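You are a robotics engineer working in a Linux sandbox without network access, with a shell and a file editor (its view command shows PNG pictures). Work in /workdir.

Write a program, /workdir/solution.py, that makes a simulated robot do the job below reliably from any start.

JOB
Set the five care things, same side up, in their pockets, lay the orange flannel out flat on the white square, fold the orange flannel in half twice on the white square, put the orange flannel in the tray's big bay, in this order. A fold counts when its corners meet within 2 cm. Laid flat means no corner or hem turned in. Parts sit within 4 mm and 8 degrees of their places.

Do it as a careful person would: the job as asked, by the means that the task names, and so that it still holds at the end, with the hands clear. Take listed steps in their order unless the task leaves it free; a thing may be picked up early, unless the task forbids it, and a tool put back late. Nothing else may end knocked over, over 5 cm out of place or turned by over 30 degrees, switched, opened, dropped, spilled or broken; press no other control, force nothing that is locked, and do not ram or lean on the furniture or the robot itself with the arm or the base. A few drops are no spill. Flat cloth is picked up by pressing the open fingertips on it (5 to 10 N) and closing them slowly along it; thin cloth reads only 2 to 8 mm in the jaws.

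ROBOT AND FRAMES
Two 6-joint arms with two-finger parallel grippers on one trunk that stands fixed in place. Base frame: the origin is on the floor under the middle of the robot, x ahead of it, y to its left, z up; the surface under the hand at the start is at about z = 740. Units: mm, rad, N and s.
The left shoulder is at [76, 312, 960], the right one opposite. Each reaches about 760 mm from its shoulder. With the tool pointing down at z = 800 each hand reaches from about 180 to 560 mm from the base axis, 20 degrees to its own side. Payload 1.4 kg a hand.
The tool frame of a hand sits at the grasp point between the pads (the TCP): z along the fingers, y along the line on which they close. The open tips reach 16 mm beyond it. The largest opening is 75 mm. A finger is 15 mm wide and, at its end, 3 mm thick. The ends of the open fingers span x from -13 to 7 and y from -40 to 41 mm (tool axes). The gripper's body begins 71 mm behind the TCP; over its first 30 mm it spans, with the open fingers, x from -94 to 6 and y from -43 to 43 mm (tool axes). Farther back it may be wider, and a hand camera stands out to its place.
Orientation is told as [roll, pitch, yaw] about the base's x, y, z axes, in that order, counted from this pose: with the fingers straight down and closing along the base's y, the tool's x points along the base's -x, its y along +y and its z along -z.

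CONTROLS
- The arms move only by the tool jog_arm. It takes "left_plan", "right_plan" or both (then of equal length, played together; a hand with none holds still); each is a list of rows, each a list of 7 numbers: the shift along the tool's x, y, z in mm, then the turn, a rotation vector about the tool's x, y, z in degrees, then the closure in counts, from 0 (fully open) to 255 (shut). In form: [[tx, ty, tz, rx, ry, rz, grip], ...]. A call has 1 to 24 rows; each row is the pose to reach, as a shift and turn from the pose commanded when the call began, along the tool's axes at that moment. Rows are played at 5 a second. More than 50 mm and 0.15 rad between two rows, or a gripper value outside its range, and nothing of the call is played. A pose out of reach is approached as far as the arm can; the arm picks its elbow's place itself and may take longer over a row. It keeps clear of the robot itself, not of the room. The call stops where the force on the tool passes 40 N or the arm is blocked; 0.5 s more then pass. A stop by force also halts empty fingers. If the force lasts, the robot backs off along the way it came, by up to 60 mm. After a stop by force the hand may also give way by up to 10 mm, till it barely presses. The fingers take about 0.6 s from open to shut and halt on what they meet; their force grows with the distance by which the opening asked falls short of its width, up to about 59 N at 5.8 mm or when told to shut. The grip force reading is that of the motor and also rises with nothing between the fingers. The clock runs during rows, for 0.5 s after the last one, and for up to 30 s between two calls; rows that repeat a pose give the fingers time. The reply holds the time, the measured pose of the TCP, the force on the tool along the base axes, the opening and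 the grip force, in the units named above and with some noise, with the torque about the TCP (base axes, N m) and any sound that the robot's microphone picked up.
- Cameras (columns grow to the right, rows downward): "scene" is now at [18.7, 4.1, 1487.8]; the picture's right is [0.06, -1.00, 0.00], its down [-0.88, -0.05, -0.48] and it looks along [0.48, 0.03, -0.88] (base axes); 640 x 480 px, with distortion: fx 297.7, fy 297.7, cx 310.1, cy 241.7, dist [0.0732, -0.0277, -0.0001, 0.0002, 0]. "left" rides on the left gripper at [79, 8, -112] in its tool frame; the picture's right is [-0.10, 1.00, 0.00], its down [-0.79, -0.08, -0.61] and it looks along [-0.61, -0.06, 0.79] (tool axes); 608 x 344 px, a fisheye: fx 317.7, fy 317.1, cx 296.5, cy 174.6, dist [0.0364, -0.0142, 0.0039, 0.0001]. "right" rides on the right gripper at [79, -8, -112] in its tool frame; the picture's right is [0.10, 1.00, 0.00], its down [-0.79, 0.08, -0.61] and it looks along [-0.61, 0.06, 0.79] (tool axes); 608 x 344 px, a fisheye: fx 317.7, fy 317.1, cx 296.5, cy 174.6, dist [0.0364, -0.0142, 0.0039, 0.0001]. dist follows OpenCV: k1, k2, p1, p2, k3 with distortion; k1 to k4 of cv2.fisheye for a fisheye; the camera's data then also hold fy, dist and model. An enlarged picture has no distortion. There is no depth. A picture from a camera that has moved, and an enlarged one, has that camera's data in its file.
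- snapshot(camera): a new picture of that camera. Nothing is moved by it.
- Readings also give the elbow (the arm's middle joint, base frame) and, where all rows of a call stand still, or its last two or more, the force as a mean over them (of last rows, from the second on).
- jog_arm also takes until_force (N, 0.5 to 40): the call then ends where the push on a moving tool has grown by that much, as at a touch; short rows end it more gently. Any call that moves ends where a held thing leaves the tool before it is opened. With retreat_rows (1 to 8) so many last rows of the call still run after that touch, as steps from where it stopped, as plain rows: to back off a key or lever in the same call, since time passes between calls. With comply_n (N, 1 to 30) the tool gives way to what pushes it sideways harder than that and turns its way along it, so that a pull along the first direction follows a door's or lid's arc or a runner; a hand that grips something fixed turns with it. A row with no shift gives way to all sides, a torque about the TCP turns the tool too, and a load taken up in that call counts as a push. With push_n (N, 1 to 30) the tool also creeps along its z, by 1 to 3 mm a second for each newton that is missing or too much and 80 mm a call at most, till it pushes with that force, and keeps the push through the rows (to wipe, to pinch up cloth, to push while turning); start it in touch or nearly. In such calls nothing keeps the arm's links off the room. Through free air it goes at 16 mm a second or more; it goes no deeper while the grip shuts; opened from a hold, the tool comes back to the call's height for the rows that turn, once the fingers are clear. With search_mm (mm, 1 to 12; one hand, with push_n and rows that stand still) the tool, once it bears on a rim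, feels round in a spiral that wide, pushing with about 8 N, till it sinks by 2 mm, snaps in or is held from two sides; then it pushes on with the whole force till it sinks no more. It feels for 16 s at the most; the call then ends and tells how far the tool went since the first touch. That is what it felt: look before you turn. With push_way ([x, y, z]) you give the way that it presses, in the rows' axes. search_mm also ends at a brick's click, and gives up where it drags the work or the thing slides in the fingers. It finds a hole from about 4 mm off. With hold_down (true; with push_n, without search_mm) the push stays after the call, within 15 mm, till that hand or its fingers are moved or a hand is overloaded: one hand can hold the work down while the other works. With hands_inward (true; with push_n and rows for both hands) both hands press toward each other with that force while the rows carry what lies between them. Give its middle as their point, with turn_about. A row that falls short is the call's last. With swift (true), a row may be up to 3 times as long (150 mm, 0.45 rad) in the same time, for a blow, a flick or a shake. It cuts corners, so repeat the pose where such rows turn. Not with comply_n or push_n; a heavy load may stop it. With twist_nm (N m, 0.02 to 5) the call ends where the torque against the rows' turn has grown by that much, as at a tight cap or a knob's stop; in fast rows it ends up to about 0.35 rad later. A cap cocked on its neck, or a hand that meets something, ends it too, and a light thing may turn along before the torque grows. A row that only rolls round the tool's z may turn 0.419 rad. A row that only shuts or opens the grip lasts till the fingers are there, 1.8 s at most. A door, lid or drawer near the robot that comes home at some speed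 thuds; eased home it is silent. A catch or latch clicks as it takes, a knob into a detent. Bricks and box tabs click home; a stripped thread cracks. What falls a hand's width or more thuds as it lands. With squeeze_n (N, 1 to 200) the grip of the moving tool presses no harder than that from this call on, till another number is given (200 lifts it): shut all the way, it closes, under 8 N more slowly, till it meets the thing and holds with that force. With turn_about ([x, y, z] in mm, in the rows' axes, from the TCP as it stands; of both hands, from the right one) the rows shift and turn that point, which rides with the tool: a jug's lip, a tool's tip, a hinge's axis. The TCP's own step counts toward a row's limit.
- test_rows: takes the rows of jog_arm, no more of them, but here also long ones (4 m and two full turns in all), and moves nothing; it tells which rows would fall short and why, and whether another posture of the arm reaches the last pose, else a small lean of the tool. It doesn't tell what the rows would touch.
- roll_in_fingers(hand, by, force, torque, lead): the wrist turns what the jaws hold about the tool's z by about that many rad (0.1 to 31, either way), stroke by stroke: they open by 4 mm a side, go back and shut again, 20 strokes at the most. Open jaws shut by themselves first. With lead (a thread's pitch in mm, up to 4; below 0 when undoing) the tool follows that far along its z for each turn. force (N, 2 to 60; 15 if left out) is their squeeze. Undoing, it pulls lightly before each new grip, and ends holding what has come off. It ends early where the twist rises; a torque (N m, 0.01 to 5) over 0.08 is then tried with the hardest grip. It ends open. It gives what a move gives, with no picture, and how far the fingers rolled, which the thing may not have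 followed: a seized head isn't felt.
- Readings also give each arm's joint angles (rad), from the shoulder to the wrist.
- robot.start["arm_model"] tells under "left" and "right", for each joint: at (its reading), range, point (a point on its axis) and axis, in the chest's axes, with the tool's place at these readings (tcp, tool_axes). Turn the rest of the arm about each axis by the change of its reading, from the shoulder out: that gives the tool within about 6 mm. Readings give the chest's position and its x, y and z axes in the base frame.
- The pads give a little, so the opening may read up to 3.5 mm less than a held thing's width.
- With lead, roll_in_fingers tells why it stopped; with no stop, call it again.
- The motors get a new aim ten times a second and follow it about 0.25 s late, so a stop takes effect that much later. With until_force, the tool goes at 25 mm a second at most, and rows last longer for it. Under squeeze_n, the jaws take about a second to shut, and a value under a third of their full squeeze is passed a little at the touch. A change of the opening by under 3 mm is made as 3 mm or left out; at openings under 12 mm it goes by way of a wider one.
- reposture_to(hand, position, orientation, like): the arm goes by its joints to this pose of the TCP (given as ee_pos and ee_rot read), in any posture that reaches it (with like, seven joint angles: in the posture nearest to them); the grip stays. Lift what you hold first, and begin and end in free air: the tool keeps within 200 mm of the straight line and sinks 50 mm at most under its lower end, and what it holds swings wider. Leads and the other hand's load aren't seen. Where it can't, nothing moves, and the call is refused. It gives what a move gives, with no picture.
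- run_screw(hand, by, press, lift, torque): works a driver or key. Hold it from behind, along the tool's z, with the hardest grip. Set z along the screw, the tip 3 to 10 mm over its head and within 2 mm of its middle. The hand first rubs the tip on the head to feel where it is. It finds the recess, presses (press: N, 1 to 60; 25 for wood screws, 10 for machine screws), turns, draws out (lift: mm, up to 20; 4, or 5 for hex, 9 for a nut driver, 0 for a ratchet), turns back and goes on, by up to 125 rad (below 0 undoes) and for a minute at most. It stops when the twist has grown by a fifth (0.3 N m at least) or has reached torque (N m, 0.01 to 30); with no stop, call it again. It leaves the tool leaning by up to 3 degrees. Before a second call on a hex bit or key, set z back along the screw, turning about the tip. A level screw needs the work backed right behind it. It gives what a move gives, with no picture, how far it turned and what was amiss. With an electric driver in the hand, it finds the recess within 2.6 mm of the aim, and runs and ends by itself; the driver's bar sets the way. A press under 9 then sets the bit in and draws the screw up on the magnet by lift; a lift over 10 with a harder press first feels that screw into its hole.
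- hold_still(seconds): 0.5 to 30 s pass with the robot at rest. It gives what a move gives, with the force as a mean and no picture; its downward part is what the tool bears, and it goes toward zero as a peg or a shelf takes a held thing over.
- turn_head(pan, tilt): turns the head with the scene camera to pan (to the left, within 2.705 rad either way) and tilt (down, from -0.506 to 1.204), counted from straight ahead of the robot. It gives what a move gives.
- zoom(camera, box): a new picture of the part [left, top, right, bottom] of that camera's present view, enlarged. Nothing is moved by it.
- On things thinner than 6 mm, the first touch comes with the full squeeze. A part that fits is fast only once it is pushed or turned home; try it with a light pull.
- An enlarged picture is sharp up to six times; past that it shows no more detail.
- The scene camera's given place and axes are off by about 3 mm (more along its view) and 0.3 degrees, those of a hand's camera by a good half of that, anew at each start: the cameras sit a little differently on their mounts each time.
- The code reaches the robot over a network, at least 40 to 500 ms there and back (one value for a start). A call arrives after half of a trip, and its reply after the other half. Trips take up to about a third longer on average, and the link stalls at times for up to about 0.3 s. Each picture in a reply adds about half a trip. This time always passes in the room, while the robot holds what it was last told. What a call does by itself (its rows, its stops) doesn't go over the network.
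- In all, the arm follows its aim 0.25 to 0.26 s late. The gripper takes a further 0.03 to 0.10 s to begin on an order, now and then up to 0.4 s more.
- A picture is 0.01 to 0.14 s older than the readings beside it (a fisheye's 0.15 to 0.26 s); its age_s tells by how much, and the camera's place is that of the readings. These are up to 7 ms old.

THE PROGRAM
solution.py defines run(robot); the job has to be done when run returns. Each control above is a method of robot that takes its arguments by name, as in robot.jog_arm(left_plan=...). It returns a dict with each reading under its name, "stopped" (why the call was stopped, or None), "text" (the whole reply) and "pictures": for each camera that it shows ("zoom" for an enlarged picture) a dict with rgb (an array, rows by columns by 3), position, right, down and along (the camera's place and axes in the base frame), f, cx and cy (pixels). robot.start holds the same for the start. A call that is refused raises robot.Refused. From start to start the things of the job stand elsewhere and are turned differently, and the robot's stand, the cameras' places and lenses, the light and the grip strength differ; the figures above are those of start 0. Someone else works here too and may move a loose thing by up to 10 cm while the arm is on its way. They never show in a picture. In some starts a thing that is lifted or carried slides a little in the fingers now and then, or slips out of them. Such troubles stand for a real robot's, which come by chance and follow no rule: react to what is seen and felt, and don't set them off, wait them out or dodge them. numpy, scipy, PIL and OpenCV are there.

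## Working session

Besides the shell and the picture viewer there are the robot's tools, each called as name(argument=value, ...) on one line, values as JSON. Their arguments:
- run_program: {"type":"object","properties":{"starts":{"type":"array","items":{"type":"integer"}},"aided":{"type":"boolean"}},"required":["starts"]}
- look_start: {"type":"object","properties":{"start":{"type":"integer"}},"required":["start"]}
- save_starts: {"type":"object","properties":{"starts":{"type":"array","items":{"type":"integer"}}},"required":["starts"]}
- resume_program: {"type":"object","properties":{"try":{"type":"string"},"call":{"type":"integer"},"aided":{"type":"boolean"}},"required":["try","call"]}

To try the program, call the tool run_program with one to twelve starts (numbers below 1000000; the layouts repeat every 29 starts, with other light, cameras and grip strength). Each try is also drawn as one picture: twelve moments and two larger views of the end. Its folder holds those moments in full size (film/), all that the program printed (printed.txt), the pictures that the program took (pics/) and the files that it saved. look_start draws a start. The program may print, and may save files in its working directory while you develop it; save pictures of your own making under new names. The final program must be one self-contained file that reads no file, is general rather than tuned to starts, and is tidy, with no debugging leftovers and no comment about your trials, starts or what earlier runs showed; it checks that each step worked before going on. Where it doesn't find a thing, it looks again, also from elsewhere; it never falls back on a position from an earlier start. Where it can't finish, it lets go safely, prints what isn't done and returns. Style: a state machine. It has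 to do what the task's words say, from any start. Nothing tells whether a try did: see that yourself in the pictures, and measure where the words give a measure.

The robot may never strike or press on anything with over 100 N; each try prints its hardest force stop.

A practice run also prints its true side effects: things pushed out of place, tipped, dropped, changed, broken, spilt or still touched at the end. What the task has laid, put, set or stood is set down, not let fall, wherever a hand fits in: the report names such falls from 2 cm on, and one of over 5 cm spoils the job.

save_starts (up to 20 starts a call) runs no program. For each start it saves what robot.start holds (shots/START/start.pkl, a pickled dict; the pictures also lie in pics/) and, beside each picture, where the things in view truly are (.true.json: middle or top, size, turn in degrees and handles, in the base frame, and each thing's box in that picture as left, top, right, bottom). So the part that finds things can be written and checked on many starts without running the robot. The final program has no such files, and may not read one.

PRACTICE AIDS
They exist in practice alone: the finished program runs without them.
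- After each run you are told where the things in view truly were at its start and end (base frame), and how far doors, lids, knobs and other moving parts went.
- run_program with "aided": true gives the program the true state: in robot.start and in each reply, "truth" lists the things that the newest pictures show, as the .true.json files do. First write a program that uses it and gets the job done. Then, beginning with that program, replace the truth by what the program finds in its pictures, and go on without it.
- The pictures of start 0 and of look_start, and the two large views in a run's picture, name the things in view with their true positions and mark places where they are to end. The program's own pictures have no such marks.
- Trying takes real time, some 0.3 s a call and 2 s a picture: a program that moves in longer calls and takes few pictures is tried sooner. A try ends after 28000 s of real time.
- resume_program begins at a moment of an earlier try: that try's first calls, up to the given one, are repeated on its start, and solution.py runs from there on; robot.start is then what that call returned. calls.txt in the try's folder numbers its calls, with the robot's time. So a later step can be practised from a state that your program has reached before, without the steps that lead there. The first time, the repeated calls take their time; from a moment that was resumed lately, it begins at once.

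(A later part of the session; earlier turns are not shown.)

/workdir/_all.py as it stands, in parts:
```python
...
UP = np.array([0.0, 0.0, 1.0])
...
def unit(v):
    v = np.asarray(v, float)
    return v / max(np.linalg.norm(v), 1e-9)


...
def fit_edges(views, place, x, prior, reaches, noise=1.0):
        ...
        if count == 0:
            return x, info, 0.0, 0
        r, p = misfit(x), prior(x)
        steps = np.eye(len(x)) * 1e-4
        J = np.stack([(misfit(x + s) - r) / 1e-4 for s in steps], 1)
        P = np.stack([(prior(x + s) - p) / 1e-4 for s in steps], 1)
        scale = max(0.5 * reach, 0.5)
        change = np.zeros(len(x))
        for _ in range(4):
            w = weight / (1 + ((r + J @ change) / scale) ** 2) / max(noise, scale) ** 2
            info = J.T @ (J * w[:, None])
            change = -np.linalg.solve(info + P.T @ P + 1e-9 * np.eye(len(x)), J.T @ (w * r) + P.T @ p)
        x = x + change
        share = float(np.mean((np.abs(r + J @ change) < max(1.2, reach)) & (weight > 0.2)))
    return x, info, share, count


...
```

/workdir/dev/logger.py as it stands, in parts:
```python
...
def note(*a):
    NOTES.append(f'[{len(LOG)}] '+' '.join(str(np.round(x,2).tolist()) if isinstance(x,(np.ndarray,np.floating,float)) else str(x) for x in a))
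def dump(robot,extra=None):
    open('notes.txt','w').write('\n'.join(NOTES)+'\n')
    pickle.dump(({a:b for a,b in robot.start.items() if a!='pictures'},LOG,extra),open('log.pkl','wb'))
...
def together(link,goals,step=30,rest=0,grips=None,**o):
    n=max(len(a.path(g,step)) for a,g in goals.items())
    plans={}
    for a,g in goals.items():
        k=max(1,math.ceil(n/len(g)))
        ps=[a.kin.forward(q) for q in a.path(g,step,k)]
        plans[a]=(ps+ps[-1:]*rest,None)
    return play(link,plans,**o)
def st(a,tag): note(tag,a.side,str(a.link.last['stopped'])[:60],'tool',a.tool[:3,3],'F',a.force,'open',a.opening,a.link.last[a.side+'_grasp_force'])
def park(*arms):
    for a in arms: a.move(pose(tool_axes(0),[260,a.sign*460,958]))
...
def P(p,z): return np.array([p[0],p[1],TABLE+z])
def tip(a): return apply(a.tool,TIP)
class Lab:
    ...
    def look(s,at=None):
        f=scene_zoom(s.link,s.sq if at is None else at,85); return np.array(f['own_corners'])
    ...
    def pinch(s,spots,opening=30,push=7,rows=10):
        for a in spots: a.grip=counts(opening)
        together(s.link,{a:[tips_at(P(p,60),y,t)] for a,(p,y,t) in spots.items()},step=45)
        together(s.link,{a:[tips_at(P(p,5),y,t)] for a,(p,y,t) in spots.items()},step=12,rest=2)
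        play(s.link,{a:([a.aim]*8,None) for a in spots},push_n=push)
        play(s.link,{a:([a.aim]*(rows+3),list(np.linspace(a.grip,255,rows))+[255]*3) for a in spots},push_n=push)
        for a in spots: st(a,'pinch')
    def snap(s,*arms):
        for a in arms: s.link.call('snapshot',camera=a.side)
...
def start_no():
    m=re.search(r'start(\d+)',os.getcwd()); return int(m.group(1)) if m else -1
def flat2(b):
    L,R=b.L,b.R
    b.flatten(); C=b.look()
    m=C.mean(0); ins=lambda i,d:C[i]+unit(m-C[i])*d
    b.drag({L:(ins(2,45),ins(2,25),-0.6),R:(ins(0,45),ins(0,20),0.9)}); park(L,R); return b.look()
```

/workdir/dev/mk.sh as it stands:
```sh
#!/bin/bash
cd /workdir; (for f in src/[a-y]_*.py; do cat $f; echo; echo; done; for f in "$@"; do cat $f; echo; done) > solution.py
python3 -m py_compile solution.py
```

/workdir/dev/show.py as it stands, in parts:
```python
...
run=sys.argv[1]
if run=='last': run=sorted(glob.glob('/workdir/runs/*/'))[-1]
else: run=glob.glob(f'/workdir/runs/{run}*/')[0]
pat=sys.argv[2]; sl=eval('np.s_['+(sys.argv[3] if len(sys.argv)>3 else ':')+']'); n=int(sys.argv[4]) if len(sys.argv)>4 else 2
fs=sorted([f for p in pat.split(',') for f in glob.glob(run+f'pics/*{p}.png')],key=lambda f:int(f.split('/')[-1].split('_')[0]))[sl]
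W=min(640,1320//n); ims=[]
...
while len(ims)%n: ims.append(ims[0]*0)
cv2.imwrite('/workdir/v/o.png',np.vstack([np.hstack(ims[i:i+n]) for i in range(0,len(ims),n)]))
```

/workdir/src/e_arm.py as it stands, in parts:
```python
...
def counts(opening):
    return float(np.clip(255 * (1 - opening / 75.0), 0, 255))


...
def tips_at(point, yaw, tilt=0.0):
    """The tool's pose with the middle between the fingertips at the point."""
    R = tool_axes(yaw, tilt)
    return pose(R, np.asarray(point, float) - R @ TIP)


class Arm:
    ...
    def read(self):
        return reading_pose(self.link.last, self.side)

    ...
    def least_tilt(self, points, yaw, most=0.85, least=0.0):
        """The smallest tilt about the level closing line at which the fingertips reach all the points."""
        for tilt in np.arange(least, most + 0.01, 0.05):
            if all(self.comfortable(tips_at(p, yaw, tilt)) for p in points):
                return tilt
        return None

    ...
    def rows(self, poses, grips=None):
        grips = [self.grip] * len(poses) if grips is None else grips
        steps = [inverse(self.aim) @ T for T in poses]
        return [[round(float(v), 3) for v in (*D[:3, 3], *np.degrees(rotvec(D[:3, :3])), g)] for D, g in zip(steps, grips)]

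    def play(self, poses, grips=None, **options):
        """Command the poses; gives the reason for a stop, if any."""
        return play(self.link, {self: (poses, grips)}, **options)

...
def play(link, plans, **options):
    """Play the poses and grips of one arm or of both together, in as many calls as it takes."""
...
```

```bash
cd /workdir; cat >> dev/logger.py <<'EOF'
def fold(b,spec,opening,push=7,height=95,end_z=8,rel=30,back=None,show=True):
    """spec: arm -> (from, to, yaw0, yaw1)"""
    link=b.link
    t0={a:a.least_tilt([P(s[0],0),P(s[0],60)],s[2]) for a,s in spec.items()}
    t1={a:a.least_tilt([P(s[1],0),P(s[1],60)],s[3]) for a,s in spec.items()}
    note('tilts',list(t0.values()),list(t1.values()))
    b.pinch({a:(s[0],s[2],t0[a]) for a,s in spec.items()},opening,push,14)
    def at(a,s):
        p,q,y0,y1=spec[a]; k=(1-math.cos(math.pi*s))/2
        return tips_at(P(p+(q-p)*k,end_z*s+height*math.sin(math.pi*s)),y0+(y1-y0)*k,t0[a]+(t1[a]-t0[a])*k)
    together(link,{a:[at(a,s) for s in np.linspace(.1,1,10)] for a in spec},step=14,rest=2)
    for a in spec: st(a,'over')
    if show: b.snap(*spec)
    b.look()
    play(link,{a:([a.aim]*6,list(np.linspace(255,counts(rel),4))+[counts(rel)]*2) for a in spec})
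    together(link,{a:[tips_at(tip(a)+unit(s[1]-s[0])*(back or 0)+[0,0,70],s[3],t1[a])] for a,s in spec.items()},step=12)
    park(*spec); return b.look()
EOF
cat > dev/e8.py <<'EOF'
@guarded
def run(robot):
    b=Lab(robot); L,R,link=b.L,b.R,b.link
    C=flat2(b); NOTES[:]=NOTES[-1:]
    k=start_no()//29
    def inside(i,j,m,dx,dy): return C[i]+unit(C[j]-C[i])*dx+unit(C[m]-C[i])*dy
    def spec(dx,dy,y0,y1,ex=0): return {R:(inside(1,0,2,dx,dy),inside(0,1,3,dx-ex,dy),y0,y1),L:(inside(2,3,1,dx,dy),inside(3,2,0,dx-ex,dy),-y0,-y1)}
    if k==0: C=fold(b,spec(10,30,0,0),45)
    if k==1: C=fold(b,spec(26,26,.785,.785),50)
    if k==2: C=fold(b,spec(14,14,.785,.785),60)
    if k==3: C=fold(b,spec(14,14,.785,-.5),60)
    note('gaps',C[1]-C[0],C[2]-C[3])
EOF
dev/mk.sh dev/logger.py dev/e8.py
cat > dev/multi.py <<'EOF'
import sys,glob,cv2,numpy as np
runs=sorted(glob.glob('/workdir/runs/*/'),key=lambda r:(int(r.split('/')[-2].split('_')[0]),int(r.split('start')[-1].strip('/').split('_')[0])))
num=sys.argv[1] if sys.argv[1]!='last' else runs[-1].split('/')[-2].split('_')[0]
runs=[r for r in runs if r.split('/')[-2].split('_')[0] in num.split(',')]
pat=sys.argv[2]; sl=eval('np.s_['+sys.argv[3]+']'); rows=[]
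for run in runs:
    fs=sorted([f for p in pat.split(',') for f in glob.glob(run+f'pics/*{p}.png')],key=lambda f:int(f.split('/')[-1].split('_')[0]))
    fs=fs[sl] if isinstance(sl,slice) else [fs[i] for i in sl]
    n=len(fs); W=min(440,1400//n); H=W*3//4; ims=[]
    for f in fs:
        im=cv2.imread(f); k=max(W/im.shape[1],H/im.shape[0]); im=cv2.resize(im,None,fx=k*1.002,fy=k*1.002,interpolation=cv2.INTER_AREA); o=(im.shape[1]-W)//2; im=im[:H,o:o+W]
        im=np.clip(255*(im/255.)**0.8,0,255).astype(np.uint8)
        cv2.putText(im,run.split('/')[-2].split('_')[1]+' '+f.split('/')[-1][:-4],(4,16),0,.45,(0,255,255),1); ims.append(im)
    rows.append(np.hstack(ims))
    if len(sys.argv)>4:
        print('==',run); print(''.join(open(run+'notes.txt').readlines()[-int(sys.argv[4]):]),end='')
w=max(r.shape[1] for r in rows)
cv2.imwrite('/workdir/v/o.png',np.vstack([np.pad(r,((0,0),(0,w-r.shape[1]),(0,0))) for r in rows]))
EOF
```

```text
(no output)
```

run_program(starts=[0,29,58,87], aided=true)

```text
start 0: the program ran to its end; ended at 116 s after 52 calls; force stops 0; side effects: none; picture: runs/013_start0/film.png
truly, at the start (base frame, mm): wooden care tray middle [550.0, -190.0, 751.0], turned 153.0 degrees; small wax tin middle [418.0, 399.0, 753.0], turned -83.0 degrees; crepe eraser middle [727.0, -449.0, 754.0], turned 77.0 degrees; small wax tin middle [494.0, -426.0, 753.0], turned 133.0 degrees; cream jar middle [551.0, 378.0, 764.0], turned -99.0 degrees; welt brush middle [682.0, 381.0, 758.0], turned 80.0 degrees; orange flannel middle [468.0, 167.0, 749.0], its own corners [[376.0, 80.0, 741.0], [512.0, 12.0, 743.0], [565.0, 255.0, 741.0], [421.0, 317.0, 741.0]], 57% lying open; white square top [397.0, 180.0, 740.0], turned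 -90.0 degrees; tray's big bay top [609.0, -220.0, 745.0], turned 153.0 degrees
truly, at the end (base frame, mm): wooden care tray middle [550.0, -190.0, 751.0], turned 153.0 degrees; small wax tin middle [418.0, 399.0, 753.0], turned -83.0 degrees; crepe eraser middle [727.0, -449.0, 754.0], turned 77.0 degrees; small wax tin middle [494.0, -426.0, 753.0], turned 133.0 degrees; cream jar middle [551.0, 378.0, 764.0], turned -99.0 degrees; welt brush middle [682.0, 381.0, 758.0], turned 80.0 degrees; orange flannel middle [323.0, 176.0, 744.0], its own corners [[323.0, 37.0, 741.0], [293.0, 70.0, 743.0], [309.0, 306.0, 743.0], [290.0, 287.0, 741.0]], 49% lying open; white square top [397.0, 180.0, 740.0], turned -90.0 degrees; tray's big bay top [609.0, -220.0, 745.0], turned 153.0 degrees

start 29: the program ran to its end; ended at 113 s after 52 calls; force stops 0; side effects: none; picture: runs/013_start29/film.png
truly, at the start (base frame, mm): wooden care tray middle [550.0, -190.0, 751.0], turned 153.0 degrees; small wax tin middle [418.0, 399.0, 753.0], turned -83.0 degrees; crepe eraser middle [727.0, -449.0, 754.0], turned 77.0 degrees; small wax tin middle [494.0, -426.0, 753.0], turned 133.0 degrees; cream jar middle [551.0, 378.0, 764.0], turned -99.0 degrees; welt brush middle [682.0, 381.0, 758.0], turned 80.0 degrees; orange flannel middle [468.0, 167.0, 749.0], its own corners [[376.0, 80.0, 741.0], [512.0, 12.0, 743.0], [565.0, 255.0, 741.0], [421.0, 317.0, 741.0]], 57% lying open; white square top [397.0, 180.0, 740.0], turned -90.0 degrees; tray's big bay top [609.0, -220.0, 745.0], turned 153.0 degrees
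truly, at the end (base frame, mm): wooden care tray middle [550.0, -190.0, 751.0], turned 153.0 degrees; small wax tin middle [418.0, 399.0, 753.0], turned -83.0 degrees; crepe eraser middle [727.0, -449.0, 754.0], turned 77.0 degrees; small wax tin middle [494.0, -426.0, 753.0], turned 133.0 degrees; cream jar middle [551.0, 378.0, 764.0], turned -99.0 degrees; welt brush middle [682.0, 381.0, 758.0], turned 80.0 degrees; orange flannel middle [338.0, 185.0, 745.0], its own corners [[310.0, 56.0, 741.0], [334.0, 62.0, 745.0], [339.0, 298.0, 745.0], [312.0, 306.0, 741.0]], 40% lying open; white square top [397.0, 180.0, 740.0], turned -90.0 degrees; tray's big bay top [609.0, -220.0, 745.0], turned 153.0 degrees

start 58: the program ran to its end; ended at 115 s after 52 calls; force stops 0; side effects: none; picture: runs/013_start58/film.png
truly, at the start (base frame, mm): wooden care tray middle [550.0, -190.0, 751.0], turned 153.0 degrees; small wax tin middle [418.0, 399.0, 753.0], turned -83.0 degrees; crepe eraser middle [727.0, -449.0, 754.0], turned 77.0 degrees; small wax tin middle [494.0, -426.0, 753.0], turned 133.0 degrees; cream jar middle [551.0, 378.0, 764.0], turned -99.0 degrees; welt brush middle [682.0, 381.0, 758.0], turned 80.0 degrees; orange flannel middle [468.0, 167.0, 749.0], its own corners [[376.0, 80.0, 741.0], [512.0, 12.0, 743.0], [565.0, 255.0, 741.0], [421.0, 317.0, 741.0]], 57% lying open; white square top [397.0, 180.0, 740.0], turned -90.0 degrees; tray's big bay top [609.0, -220.0, 745.0], turned 153.0 degrees
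truly, at the end (base frame, mm): wooden care tray middle [550.0, -190.0, 751.0], turned 153.0 degrees; small wax tin middle [418.0, 399.0, 753.0], turned -83.0 degrees; crepe eraser middle [727.0, -449.0, 754.0], turned 77.0 degrees; small wax tin middle [494.0, -426.0, 753.0], turned 133.0 degrees; cream jar middle [551.0, 378.0, 764.0], turned -99.0 degrees; welt brush middle [682.0, 381.0, 758.0], turned 80.0 degrees; orange flannel middle [329.0, 184.0, 745.0], its own corners [[309.0, 56.0, 741.0], [320.0, 61.0, 744.0], [329.0, 305.0, 760.0], [312.0, 306.0, 741.0]], 43% lying open; white square top [397.0, 180.0, 740.0], turned -90.0 degrees; tray's big bay top [609.0, -220.0, 745.0], turned 153.0 degrees

start 87: the program ran to its end; ended at 116 s after 52 calls; force stops 0; side effects: none; picture: runs/013_start87/film.png
truly, at the start (base frame, mm): wooden care tray middle [550.0, -190.0, 751.0], turned 153.0 degrees; small wax tin middle [418.0, 399.0, 753.0], turned -83.0 degrees; crepe eraser middle [727.0, -449.0, 754.0], turned 77.0 degrees; small wax tin middle [494.0, -426.0, 753.0], turned 133.0 degrees; cream jar middle [551.0, 378.0, 764.0], turned -99.0 degrees; welt brush middle [682.0, 381.0, 758.0], turned 80.0 degrees; orange flannel middle [468.0, 167.0, 749.0], its own corners [[376.0, 80.0, 741.0], [512.0, 12.0, 743.0], [565.0, 255.0, 741.0], [421.0, 317.0, 741.0]], 57% lying open; white square top [397.0, 180.0, 740.0], turned -90.0 degrees; tray's big bay top [609.0, -220.0, 745.0], turned 153.0 degrees
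truly, at the end (base frame, mm): wooden care tray middle [550.0, -190.0, 751.0], turned 153.0 degrees; small wax tin middle [418.0, 399.0, 753.0], turned -83.0 degrees; crepe eraser middle [727.0, -449.0, 754.0], turned 77.0 degrees; small wax tin middle [494.0, -426.0, 753.0], turned 133.0 degrees; cream jar middle [551.0, 378.0, 764.0], turned -99.0 degrees; welt brush middle [682.0, 381.0, 758.0], turned 80.0 degrees; orange flannel middle [328.0, 174.0, 746.0], its own corners [[317.0, 43.0, 741.0], [302.0, 80.0, 742.0], [324.0, 303.0, 759.0], [307.0, 300.0, 741.0]], 43% lying open; white square top [397.0, 180.0, 740.0], turned -90.0 degrees; tray's big bay top [609.0, -220.0, 745.0], turned 153.0 degrees
```

```bash
cd /workdir; python3 dev/multi.py last zoom,left,right -4: 9
```

```text
== /workdir/runs/013_start0/
[38] cloth [[285.0, 60.0, 741.0], [541.0, 53.0, 742.0], [534.0, 310.0, 741.0], [287.0, 308.0, 745.0]] 0.99 752.0 {}
[38] tilts [np.float64(0.65), np.float64(0.05)] [np.float64(0.0), np.float64(0.0)]
[42] pinch right None tool [541.68, 96.17, 758.63] F [-3.21, -0.63, 7.44] open 1.5 59.1
[42] pinch left None tool [530.44, 277.67, 759.23] F [2.5, -0.79, 8.65] open 2.0 58.5
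[44] over right None tool [293.65, 88.66, 764.72] F [0.53, 2.93, 4.6] open 1.4 59.0
[44] over left None tool [299.84, 274.47, 760.43] F [-0.13, -3.7, 1.71] open 2.0 59.5
[47] cloth [[323.0, 37.0, 741.0], [294.0, 67.0, 743.0], [308.0, 285.0, 742.0], [290.0, 286.0, 741.0]] 0.46 771.0 {}
[52] cloth [[323.0, 37.0, 741.0], [293.0, 70.0, 743.0], [309.0, 306.0, 743.0], [290.0, 287.0, 741.0]] 0.49 761.0 {}
[52] gaps [-30.0, 33.0, 2.0] [19.0, 19.0, 2.0]
== /workdir/runs/013_start29/
[38] cloth [[284.0, 58.0, 741.0], [537.0, 39.0, 741.0], [551.0, 295.0, 741.0], [300.0, 312.0, 742.0]] 1.0 747.0 {}
[38] tilts [np.float64(0.45), np.float64(0.0)] [np.float64(0.0), np.float64(0.0)]
[42] pinch right stopped in row 11 (left hand): the held thing left the tool; tool [519.63, 75.92, 760.13] F [-1.78, -1.04, 7.89] open 11.5 9.2
[42] pinch left stopped in row 11 (left hand): the held thing left the tool; tool [529.53, 269.68, 758.5] F [0.17, -0.76, 8.46] open 10.6 2.4
[44] over right None tool [314.59, 88.72, 766.18] F [-0.18, 1.13, 1.81] open 2.8 9.5
[44] over left None tool [326.46, 278.12, 763.37] F [0.14, -1.72, 0.66] open 2.8 10.8
[47] cloth [[310.0, 54.0, 741.0], [321.0, 70.0, 745.0], [326.0, 278.0, 746.0], [313.0, 305.0, 741.0]] 0.39 768.0 {}
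[52] cloth [[310.0, 56.0, 741.0], [334.0, 62.0, 745.0], [339.0, 298.0, 745.0], [312.0, 306.0, 741.0]] 0.4 774.0 {}
[52] gaps [24.0, 6.0, 4.0] [27.0, -8.0, 4.0]
== /workdir/runs/013_start58/
[38] cloth [[282.0, 62.0, 741.0], [535.0, 40.0, 741.0], [551.0, 296.0, 741.0], [298.0, 314.0, 742.0]] 1.0 746.0 {}
[38] tilts [np.float64(0.45), np.float64(0.05)] [np.float64(0.0), np.float64(0.0)]
[42] pinch right stopped in row 13 (left hand): the held thing left the tool; tool [526.38, 73.32, 761.75] F [-2.87, -1.71, 8.04] open 4.8 1.1
[42] pinch left stopped in row 13 (left hand): the held thing left the tool; tool [536.59, 277.41, 758.69] F [0.66, -0.6, 7.98] open 4.6 0.4
[44] over right None tool [300.31, 85.7, 768.66] F [-1.24, -0.31, 5.28] open 2.0 59.4
[44] over left None tool [311.78, 289.42, 763.03] F [-0.11, -2.27, 2.41] open 2.0 58.8
[47] cloth [[309.0, 55.0, 741.0], [311.0, 71.0, 744.0], [311.0, 287.0, 756.0], [314.0, 306.0, 741.0]] 0.41 769.0 {}
[52] cloth [[309.0, 56.0, 741.0], [320.0, 61.0, 744.0], [329.0, 305.0, 760.0], [312.0, 306.0, 741.0]] 0.43 763.0 {}
[52] gaps [11.0, 5.0, 3.0] [17.0, -1.0, 19.0]
== /workdir/runs/013_start87/
[38] cloth [[285.0, 62.0, 741.0], [541.0, 56.0, 742.0], [536.0, 314.0, 741.0], [281.0, 311.0, 743.0]] 1.0 746.0 {}
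[38] tilts [np.float64(0.5), np.float64(0.0)] [np.float64(0.0), np.float64(0.0)]
[42] pinch right None tool [536.99, 91.68, 759.79] F [-2.77, -0.79, 8.31] open 2.2 58.9
[42] pinch left None tool [522.27, 290.93, 757.73] F [-0.48, -1.69, 8.19] open 2.0 58.8
[44] over right None tool [306.83, 105.23, 767.98] F [-0.52, 9.55, 4.03] open 2.5 58.9
[44] over left None tool [301.31, 283.27, 760.77] F [0.48, -12.14, 1.62] open 2.0 59.0
[47] cloth [[315.0, 61.0, 741.0], [305.0, 103.0, 741.0], [288.0, 272.0, 766.0], [305.0, 311.0, 742.0]] 0.38 771.0 {}
[52] cloth [[317.0, 43.0, 741.0], [302.0, 80.0, 742.0], [324.0, 303.0, 759.0], [307.0, 300.0, 741.0]] 0.43 763.0 {}
[52] gaps [-15.0, 37.0, 1.0] [17.0, 3.0, 18.0]
```

View /workdir/v/o.png

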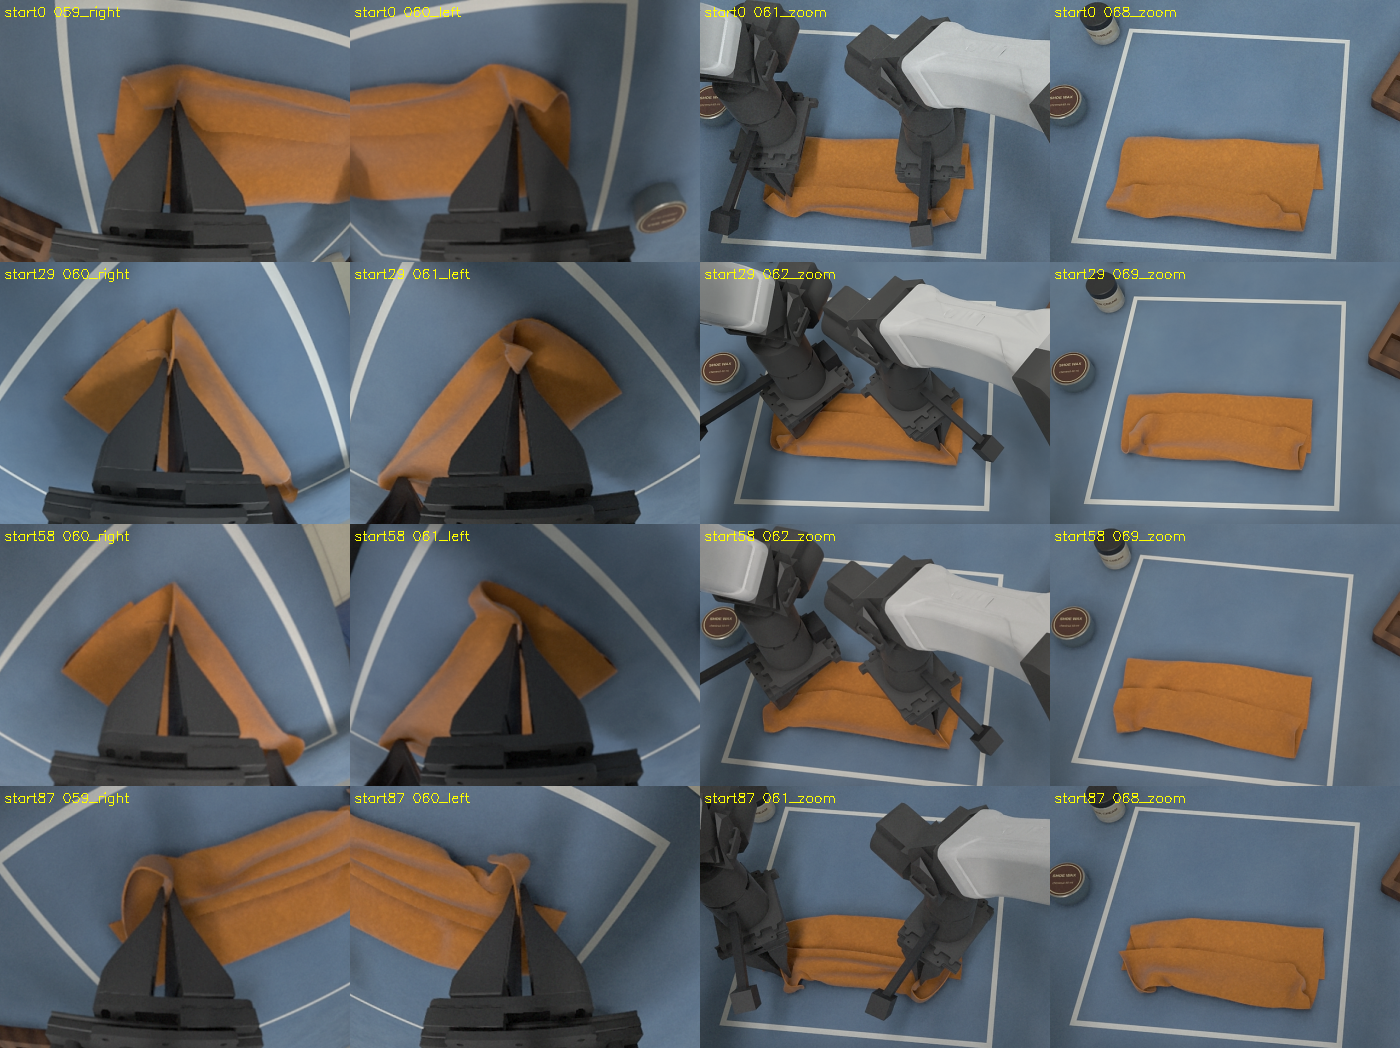

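```bash
cd /workdir; python3 - <<'EOF'
p='dev/logger.py'; s=open(p).read()
s=s.replace('''        play(s.link,{a:([a.aim]*(rows+3),list(np.linspace(a.grip,255,rows))+[255]*3) for a in spots},push_n=push)
''','''        for _ in range(4):
            n=max(2,int(rows*max(a.opening for a in spots)/opening))
            if not play(s.link,{a:([a.aim]*(n+3),list(np.linspace(counts(a.opening),255,n))+[255]*3) for a in spots},push_n=push): break
''')
s+='''
def carry(link,goals,**o):
    for _ in range(3):
        r=together(link,goals,**o)
        if not r: return
        note('STOP',r[:80]); return
def airfold(b,spec,start,way,opening,lift=150,length=125,push=7,tilt=0.0,extra=0,rel=30,show=True,endz=6):
    """spec: arm -> (point, yaw); start: shift of the hanging line at touch down"""
    link=b.link
    ends={a:p+start+way*(length+extra) for a,(p,y) in spec.items()}
    t={a:a.least_tilt([P(p,0),P(p,lift),P(p+start,lift),P(ends[a],0)],y,least=tilt) for a,(p,y) in spec.items()}
    note('tilts',list(t.values()))
    b.pinch({a:(p,y,t[a]) for a,(p,y) in spec.items()},opening,push,16)
    G=lambda a,d,z:tips_at(P(spec[a][0]+d,z),spec[a][1],t[a])
    carry(link,{a:[G(a,0,lift)] for a in spec},step=14,rest=2)
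    carry(link,{a:[G(a,start-way*15,lift)] for a in spec},step=10,rest=4)
    for a in spec: st(a,'hang')
    b.look()
    carry(link,{a:[G(a,start+way*(length+extra)*k,z) for k,z in((0,length),(.25,length*.8),(.5,length*.55),(.75,length*.28),(1,endz))] for a in spec},step=10,rest=2)
    if show: b.snap(list(spec)[0])
    play(link,{a:([a.aim]*6,list(np.linspace(255,counts(rel),4))+[counts(rel)]*2) for a in spec})
    together(link,{a:[G(a,start+way*(length+extra+10),60)] for a in spec},step=10)
    park(*spec); return b.look()
'''
open(p,'w').write(s)
EOF
cat > dev/e9.py <<'EOF'
@guarded
def run(robot):
    b=Lab(robot); L,R,link=b.L,b.R,b.link
    C=flat2(b); NOTES[:]=NOTES[-1:]
    k=start_no()//29
    r,l=(C[0]+C[1])/2,(C[2]+C[3])/2; u=unit(l-r); w=np.cross(u,UP); a=math.atan2(u[1],u[0])
    op,ins=[(50,15),(70,15),(50,30)][k]
    C=airfold(b,{R:(r+u*ins,a),L:(l-u*ins,a-math.pi)},w*10,-w,op,tilt=0.25)
    note('gaps',C[1]-C[0],C[2]-C[3])
    r,l=(C[0]+C[1])/2,(C[2]+C[3])/2; u=unit(l-r); w=np.cross(u,UP); a=math.atan2(w[1],w[0])
    C=airfold(b,{R:((r+l)/2-w*60,a)},u*10,-u,[60,75,75][k],lift=160)
    note('gaps',C-C.mean(0))
EOF
dev/mk.sh dev/logger.py dev/e9.py
```

```text
(no output)
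```

run_program(starts=[0,29,58], aided=true)

```text
start 0: the program ran to its end; ended at 151 s after 67 calls; force stops 0; side effects: none; picture: runs/014_start0/film.png
truly, at the start (base frame, mm): wooden care tray middle [550.0, -190.0, 751.0], turned 153.0 degrees; small wax tin middle [418.0, 399.0, 753.0], turned -83.0 degrees; crepe eraser middle [727.0, -449.0, 754.0], turned 77.0 degrees; small wax tin middle [494.0, -426.0, 753.0], turned 133.0 degrees; cream jar middle [551.0, 378.0, 764.0], turned -99.0 degrees; welt brush middle [682.0, 381.0, 758.0], turned 80.0 degrees; orange flannel middle [468.0, 167.0, 749.0], its own corners [[376.0, 80.0, 741.0], [512.0, 12.0, 743.0], [565.0, 255.0, 741.0], [421.0, 317.0, 741.0]], 57% lying open; white square top [397.0, 180.0, 740.0], turned -90.0 degrees; tray's big bay top [609.0, -220.0, 745.0], turned 153.0 degrees
truly, at the end (base frame, mm): wooden care tray middle [550.0, -190.0, 751.0], turned 153.0 degrees; small wax tin middle [418.0, 399.0, 753.0], turned -83.0 degrees; crepe eraser middle [727.0, -449.0, 754.0], turned 77.0 degrees; small wax tin middle [494.0, -426.0, 753.0], turned 133.0 degrees; cream jar middle [551.0, 378.0, 764.0], turned -99.0 degrees; welt brush middle [682.0, 381.0, 758.0], turned 80.0 degrees; orange flannel middle [338.0, 104.0, 748.0], its own corners [[316.0, 193.0, 741.0], [368.0, 132.0, 741.0], [384.0, 184.0, 741.0], [339.0, 189.0, 750.0]], 31% lying open; white square top [397.0, 180.0, 740.0], turned -90.0 degrees; tray's big bay top [609.0, -220.0, 745.0], turned 153.0 degrees

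start 29: the program ran to its end; ended at 139 s after 53 calls; force stops 0; side effects: none; picture: runs/014_start29/film.png
truly, at the start (base frame, mm): wooden care tray middle [550.0, -190.0, 751.0], turned 153.0 degrees; small wax tin middle [418.0, 399.0, 753.0], turned -83.0 degrees; crepe eraser middle [727.0, -449.0, 754.0], turned 77.0 degrees; small wax tin middle [494.0, -426.0, 753.0], turned 133.0 degrees; cream jar middle [551.0, 378.0, 764.0], turned -99.0 degrees; welt brush middle [682.0, 381.0, 758.0], turned 80.0 degrees; orange flannel middle [468.0, 167.0, 749.0], its own corners [[376.0, 80.0, 741.0], [512.0, 12.0, 743.0], [565.0, 255.0, 741.0], [421.0, 317.0, 741.0]], 57% lying open; white square top [397.0, 180.0, 740.0], turned -90.0 degrees; tray's big bay top [609.0, -220.0, 745.0], turned 153.0 degrees
truly, at the end (base frame, mm): wooden care tray middle [550.0, -190.0, 751.0], turned 153.0 degrees; small wax tin middle [418.0, 399.0, 753.0], turned -83.0 degrees; crepe eraser middle [727.0, -449.0, 754.0], turned 77.0 degrees; small wax tin middle [494.0, -426.0, 753.0], turned 133.0 degrees; cream jar middle [551.0, 378.0, 764.0], turned -99.0 degrees; welt brush middle [682.0, 381.0, 758.0], turned 80.0 degrees; orange flannel middle [352.0, 177.0, 743.0], its own corners [[400.0, 44.0, 741.0], [402.0, 44.0, 743.0], [415.0, 296.0, 743.0], [428.0, 293.0, 741.0]], 52% lying open; white square top [397.0, 180.0, 740.0], turned -90.0 degrees; tray's big bay top [609.0, -220.0, 745.0], turned 153.0 degrees
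EXC

start 58: the program ran to its end; ended at 157 s after 67 calls; force stops 0; side effects: none; picture: runs/014_start58/film.png
truly, at the start (base frame, mm): wooden care tray middle [550.0, -190.0, 751.0], turned 153.0 degrees; small wax tin middle [418.0, 399.0, 753.0], turned -83.0 degrees; crepe eraser middle [727.0, -449.0, 754.0], turned 77.0 degrees; small wax tin middle [494.0, -426.0, 753.0], turned 133.0 degrees; cream jar middle [551.0, 378.0, 764.0], turned -99.0 degrees; welt brush middle [682.0, 381.0, 758.0], turned 80.0 degrees; orange flannel middle [468.0, 167.0, 749.0], its own corners [[376.0, 80.0, 741.0], [512.0, 12.0, 743.0], [565.0, 255.0, 741.0], [421.0, 317.0, 741.0]], 57% lying open; white square top [397.0, 180.0, 740.0], turned -90.0 degrees; tray's big bay top [609.0, -220.0, 745.0], turned 153.0 degrees
truly, at the end (base frame, mm): wooden care tray middle [550.0, -190.0, 751.0], turned 153.0 degrees; small wax tin middle [418.0, 399.0, 753.0], turned -83.0 degrees; crepe eraser middle [727.0, -449.0, 754.0], turned 77.0 degrees; small wax tin middle [494.0, -426.0, 753.0], turned 133.0 degrees; cream jar middle [551.0, 378.0, 764.0], turned -99.0 degrees; welt brush middle [682.0, 381.0, 758.0], turned 80.0 degrees; orange flannel middle [359.0, 120.0, 750.0], its own corners [[390.0, 141.0, 742.0], [394.0, 142.0, 741.0], [422.0, 188.0, 741.0], [392.0, 188.0, 741.0]], 29% lying open; white square top [397.0, 180.0, 740.0], turned -90.0 degrees; tray's big bay top [609.0, -220.0, 745.0], turned 153.0 degrees
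```

```bash
cd /workdir; python3 dev/multi.py last zoom -4: 16 | grep -v -e pinch -e tilts
```

```text
== /workdir/runs/014_start0/
[38] cloth [[284.0, 60.0, 741.0], [539.0, 53.0, 742.0], [533.0, 311.0, 741.0], [288.0, 309.0, 745.0]] 0.99 754.0 {}
[44] hang right None tool [436.72, 67.87, 902.46] F [-2.31, -1.66, -0.02] open 2.0 59.1
[44] hang left None tool [436.48, 296.78, 905.2] F [-2.34, -0.12, -0.26] open 2.2 59.2
[45] cloth [[442.0, 50.0, 770.0], [446.0, 59.0, 771.0], [449.0, 314.0, 797.0], [417.0, 303.0, 764.0]] 0.15 902.0 {}
[53] cloth [[417.0, 52.0, 741.0], [421.0, 57.0, 743.0], [395.0, 309.0, 742.0], [399.0, 306.0, 741.0]] 0.5 768.0 {}
[53] gaps [4.0, 5.0, 2.0] [-4.0, 3.0, 1.0]
[59] hang right None tool [337.44, 197.18, 903.67] F [-0.05, -0.48, 0.55] open 2.6 59.6
[60] cloth [[308.0, 189.0, 746.0], [367.0, 157.0, 779.0], [348.0, 202.0, 764.0], [315.0, 210.0, 749.0]] 0.16 915.0 {}
[67] cloth [[316.0, 193.0, 741.0], [368.0, 132.0, 741.0], [384.0, 184.0, 741.0], [339.0, 189.0, 750.0]] 0.31 782.0 {}
[67] gaps [[-35.75, 18.5, -2.25], [16.25, -42.5, -2.25], [32.25, 9.5, -2.25], [-12.75, 14.5, 6.75]]
== /workdir/runs/014_start29/
         ~~~~^^^^^^^
  File "solution.py", line 757, in run
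    C=airfold(b,{R:((r+l)/2-w*60,a)},u*10,-u,[60,75,75][k],lift=160)
  File "solution.py", line 735, in airfold
    ~~~~~~~^^^^^^^^^^^^^^^^^^^^^^^^^^^^^^^^^^^^^^^^^^^^^^^^^^^^^^^^^^^^
    together(s.link,{a:[tips_at(P(p,60),y,t)] for a,(p,y,t) in spots.items()},step=45)
                        ~~~~~~~^^^^^^^^^^^^^
  File "solution.py", line 403, in tips_at
    R = tool_axes(yaw, tilt)
  File "solution.py", line 173, in tool_axes
    return rot_z(yaw) @ rot([lean, 0, 0]) @ rot([0, -tilt, 0]) @ TOOL_DOWN
                                                    ^^^^^
TypeError: bad operand type for unary -: 'NoneType'

== /workdir/runs/014_start58/
[38] cloth [[283.0, 63.0, 741.0], [536.0, 43.0, 741.0], [550.0, 300.0, 741.0], [297.0, 316.0, 742.0]] 1.0 746.0 {}
[44] hang right None tool [436.0, 78.11, 901.32] F [-2.87, -2.83, -0.79] open 2.4 35.8
[44] hang left None tool [448.22, 279.01, 904.99] F [-2.25, -0.07, -0.62] open 2.0 59.0
[45] cloth [[439.0, 58.0, 767.0], [441.0, 61.0, 767.0], [441.0, 316.0, 796.0], [436.0, 306.0, 780.0]] 0.14 904.0 {}
[53] cloth [[423.0, 62.0, 741.0], [425.0, 66.0, 744.0], [404.0, 319.0, 741.0], [393.0, 314.0, 741.0]] 0.5 770.0 {}
[53] gaps [2.0, 4.0, 3.0] [11.0, 5.0, 0.0]
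[59] hang right None tool [338.62, 205.03, 903.09] F [0.06, -1.16, 0.39] open 8.0 34.0
[60] cloth [[388.0, 176.0, 770.0], [389.0, 176.0, 785.0], [406.0, 253.0, 783.0], [395.0, 197.0, 745.0]] 0.13 903.0 {}
[67] cloth [[390.0, 141.0, 742.0], [394.0, 142.0, 741.0], [422.0, 188.0, 741.0], [392.0, 188.0, 741.0]] 0.29 779.0 {}
[67] gaps [[-9.5, -23.75, 0.75], [-5.5, -22.75, -0.25], [22.5, 23.25, -0.25], [-7.5, 23.25, -0.25]]
```

View /workdir/v/o.png

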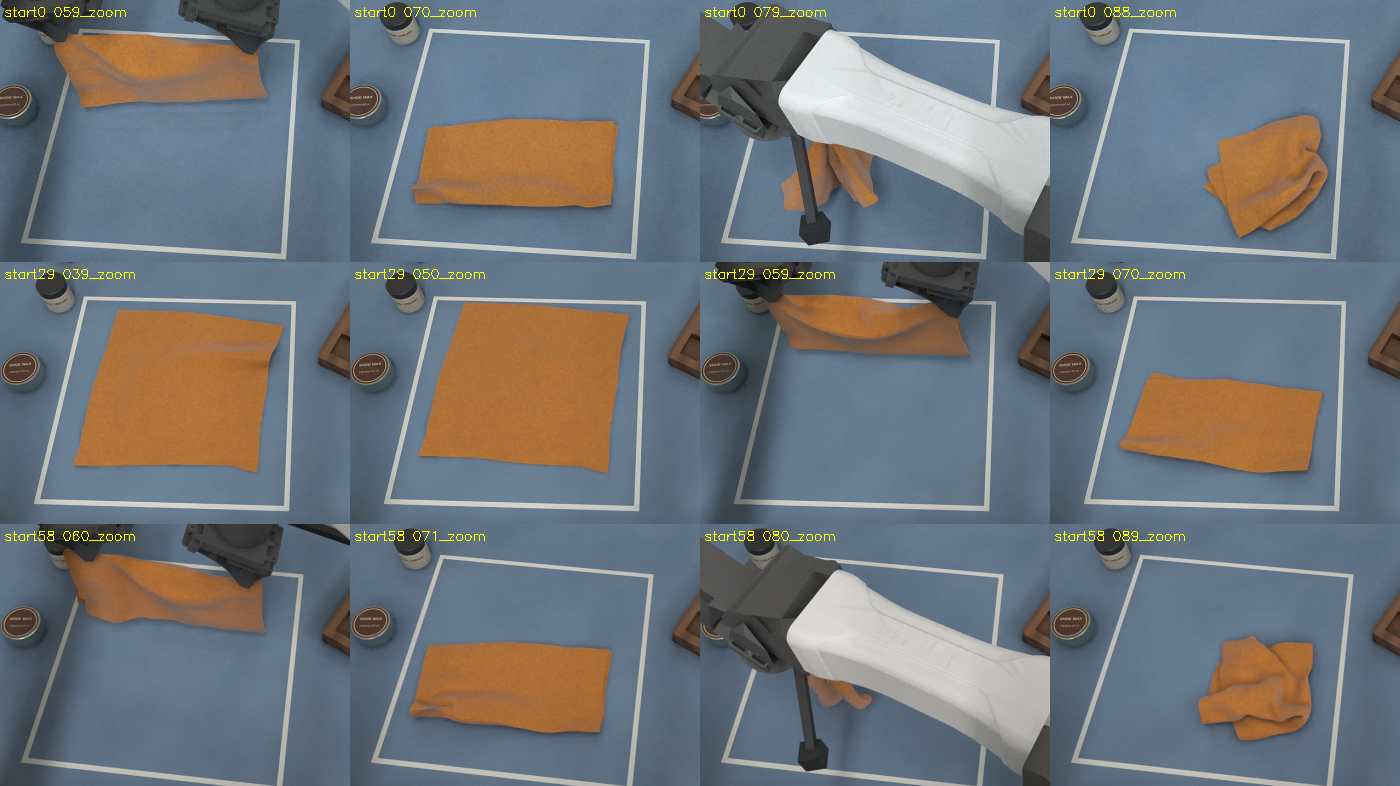

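```bash
cd /workdir; ls src dev runs; wc -l src/*.py dev/logger.py
```

```text
dev:
cal.pkl
e2.py
e3.py
e4.py
e5.py
e6.py
e7.py
e8.py
e9.py
exp_head.py
logger.py
mk.sh
multi.py
show.py
t1.py
t2.py
t3.py
t4.py
t5.py
t6.py
t7.py
t8.py
util.py

runs:
003_start22
004_start0
005_start0
005_start13
005_start23
006_start0
007_start0
008_start0
009_start0
010_start0
011_start0
012_start29
013_start0
013_start29
013_start58
013_start87
014_start0
014_start29
014_start58

src:
a_geom.py
b_kin.py
c_edges.py
d_shapes.py
e_arm.py
  108 src/a_geom.py
   63 src/b_kin.py
  153 src/c_edges.py
   57 src/d_shapes.py
  211 src/e_arm.py
  143 dev/logger.py
  735 total
```

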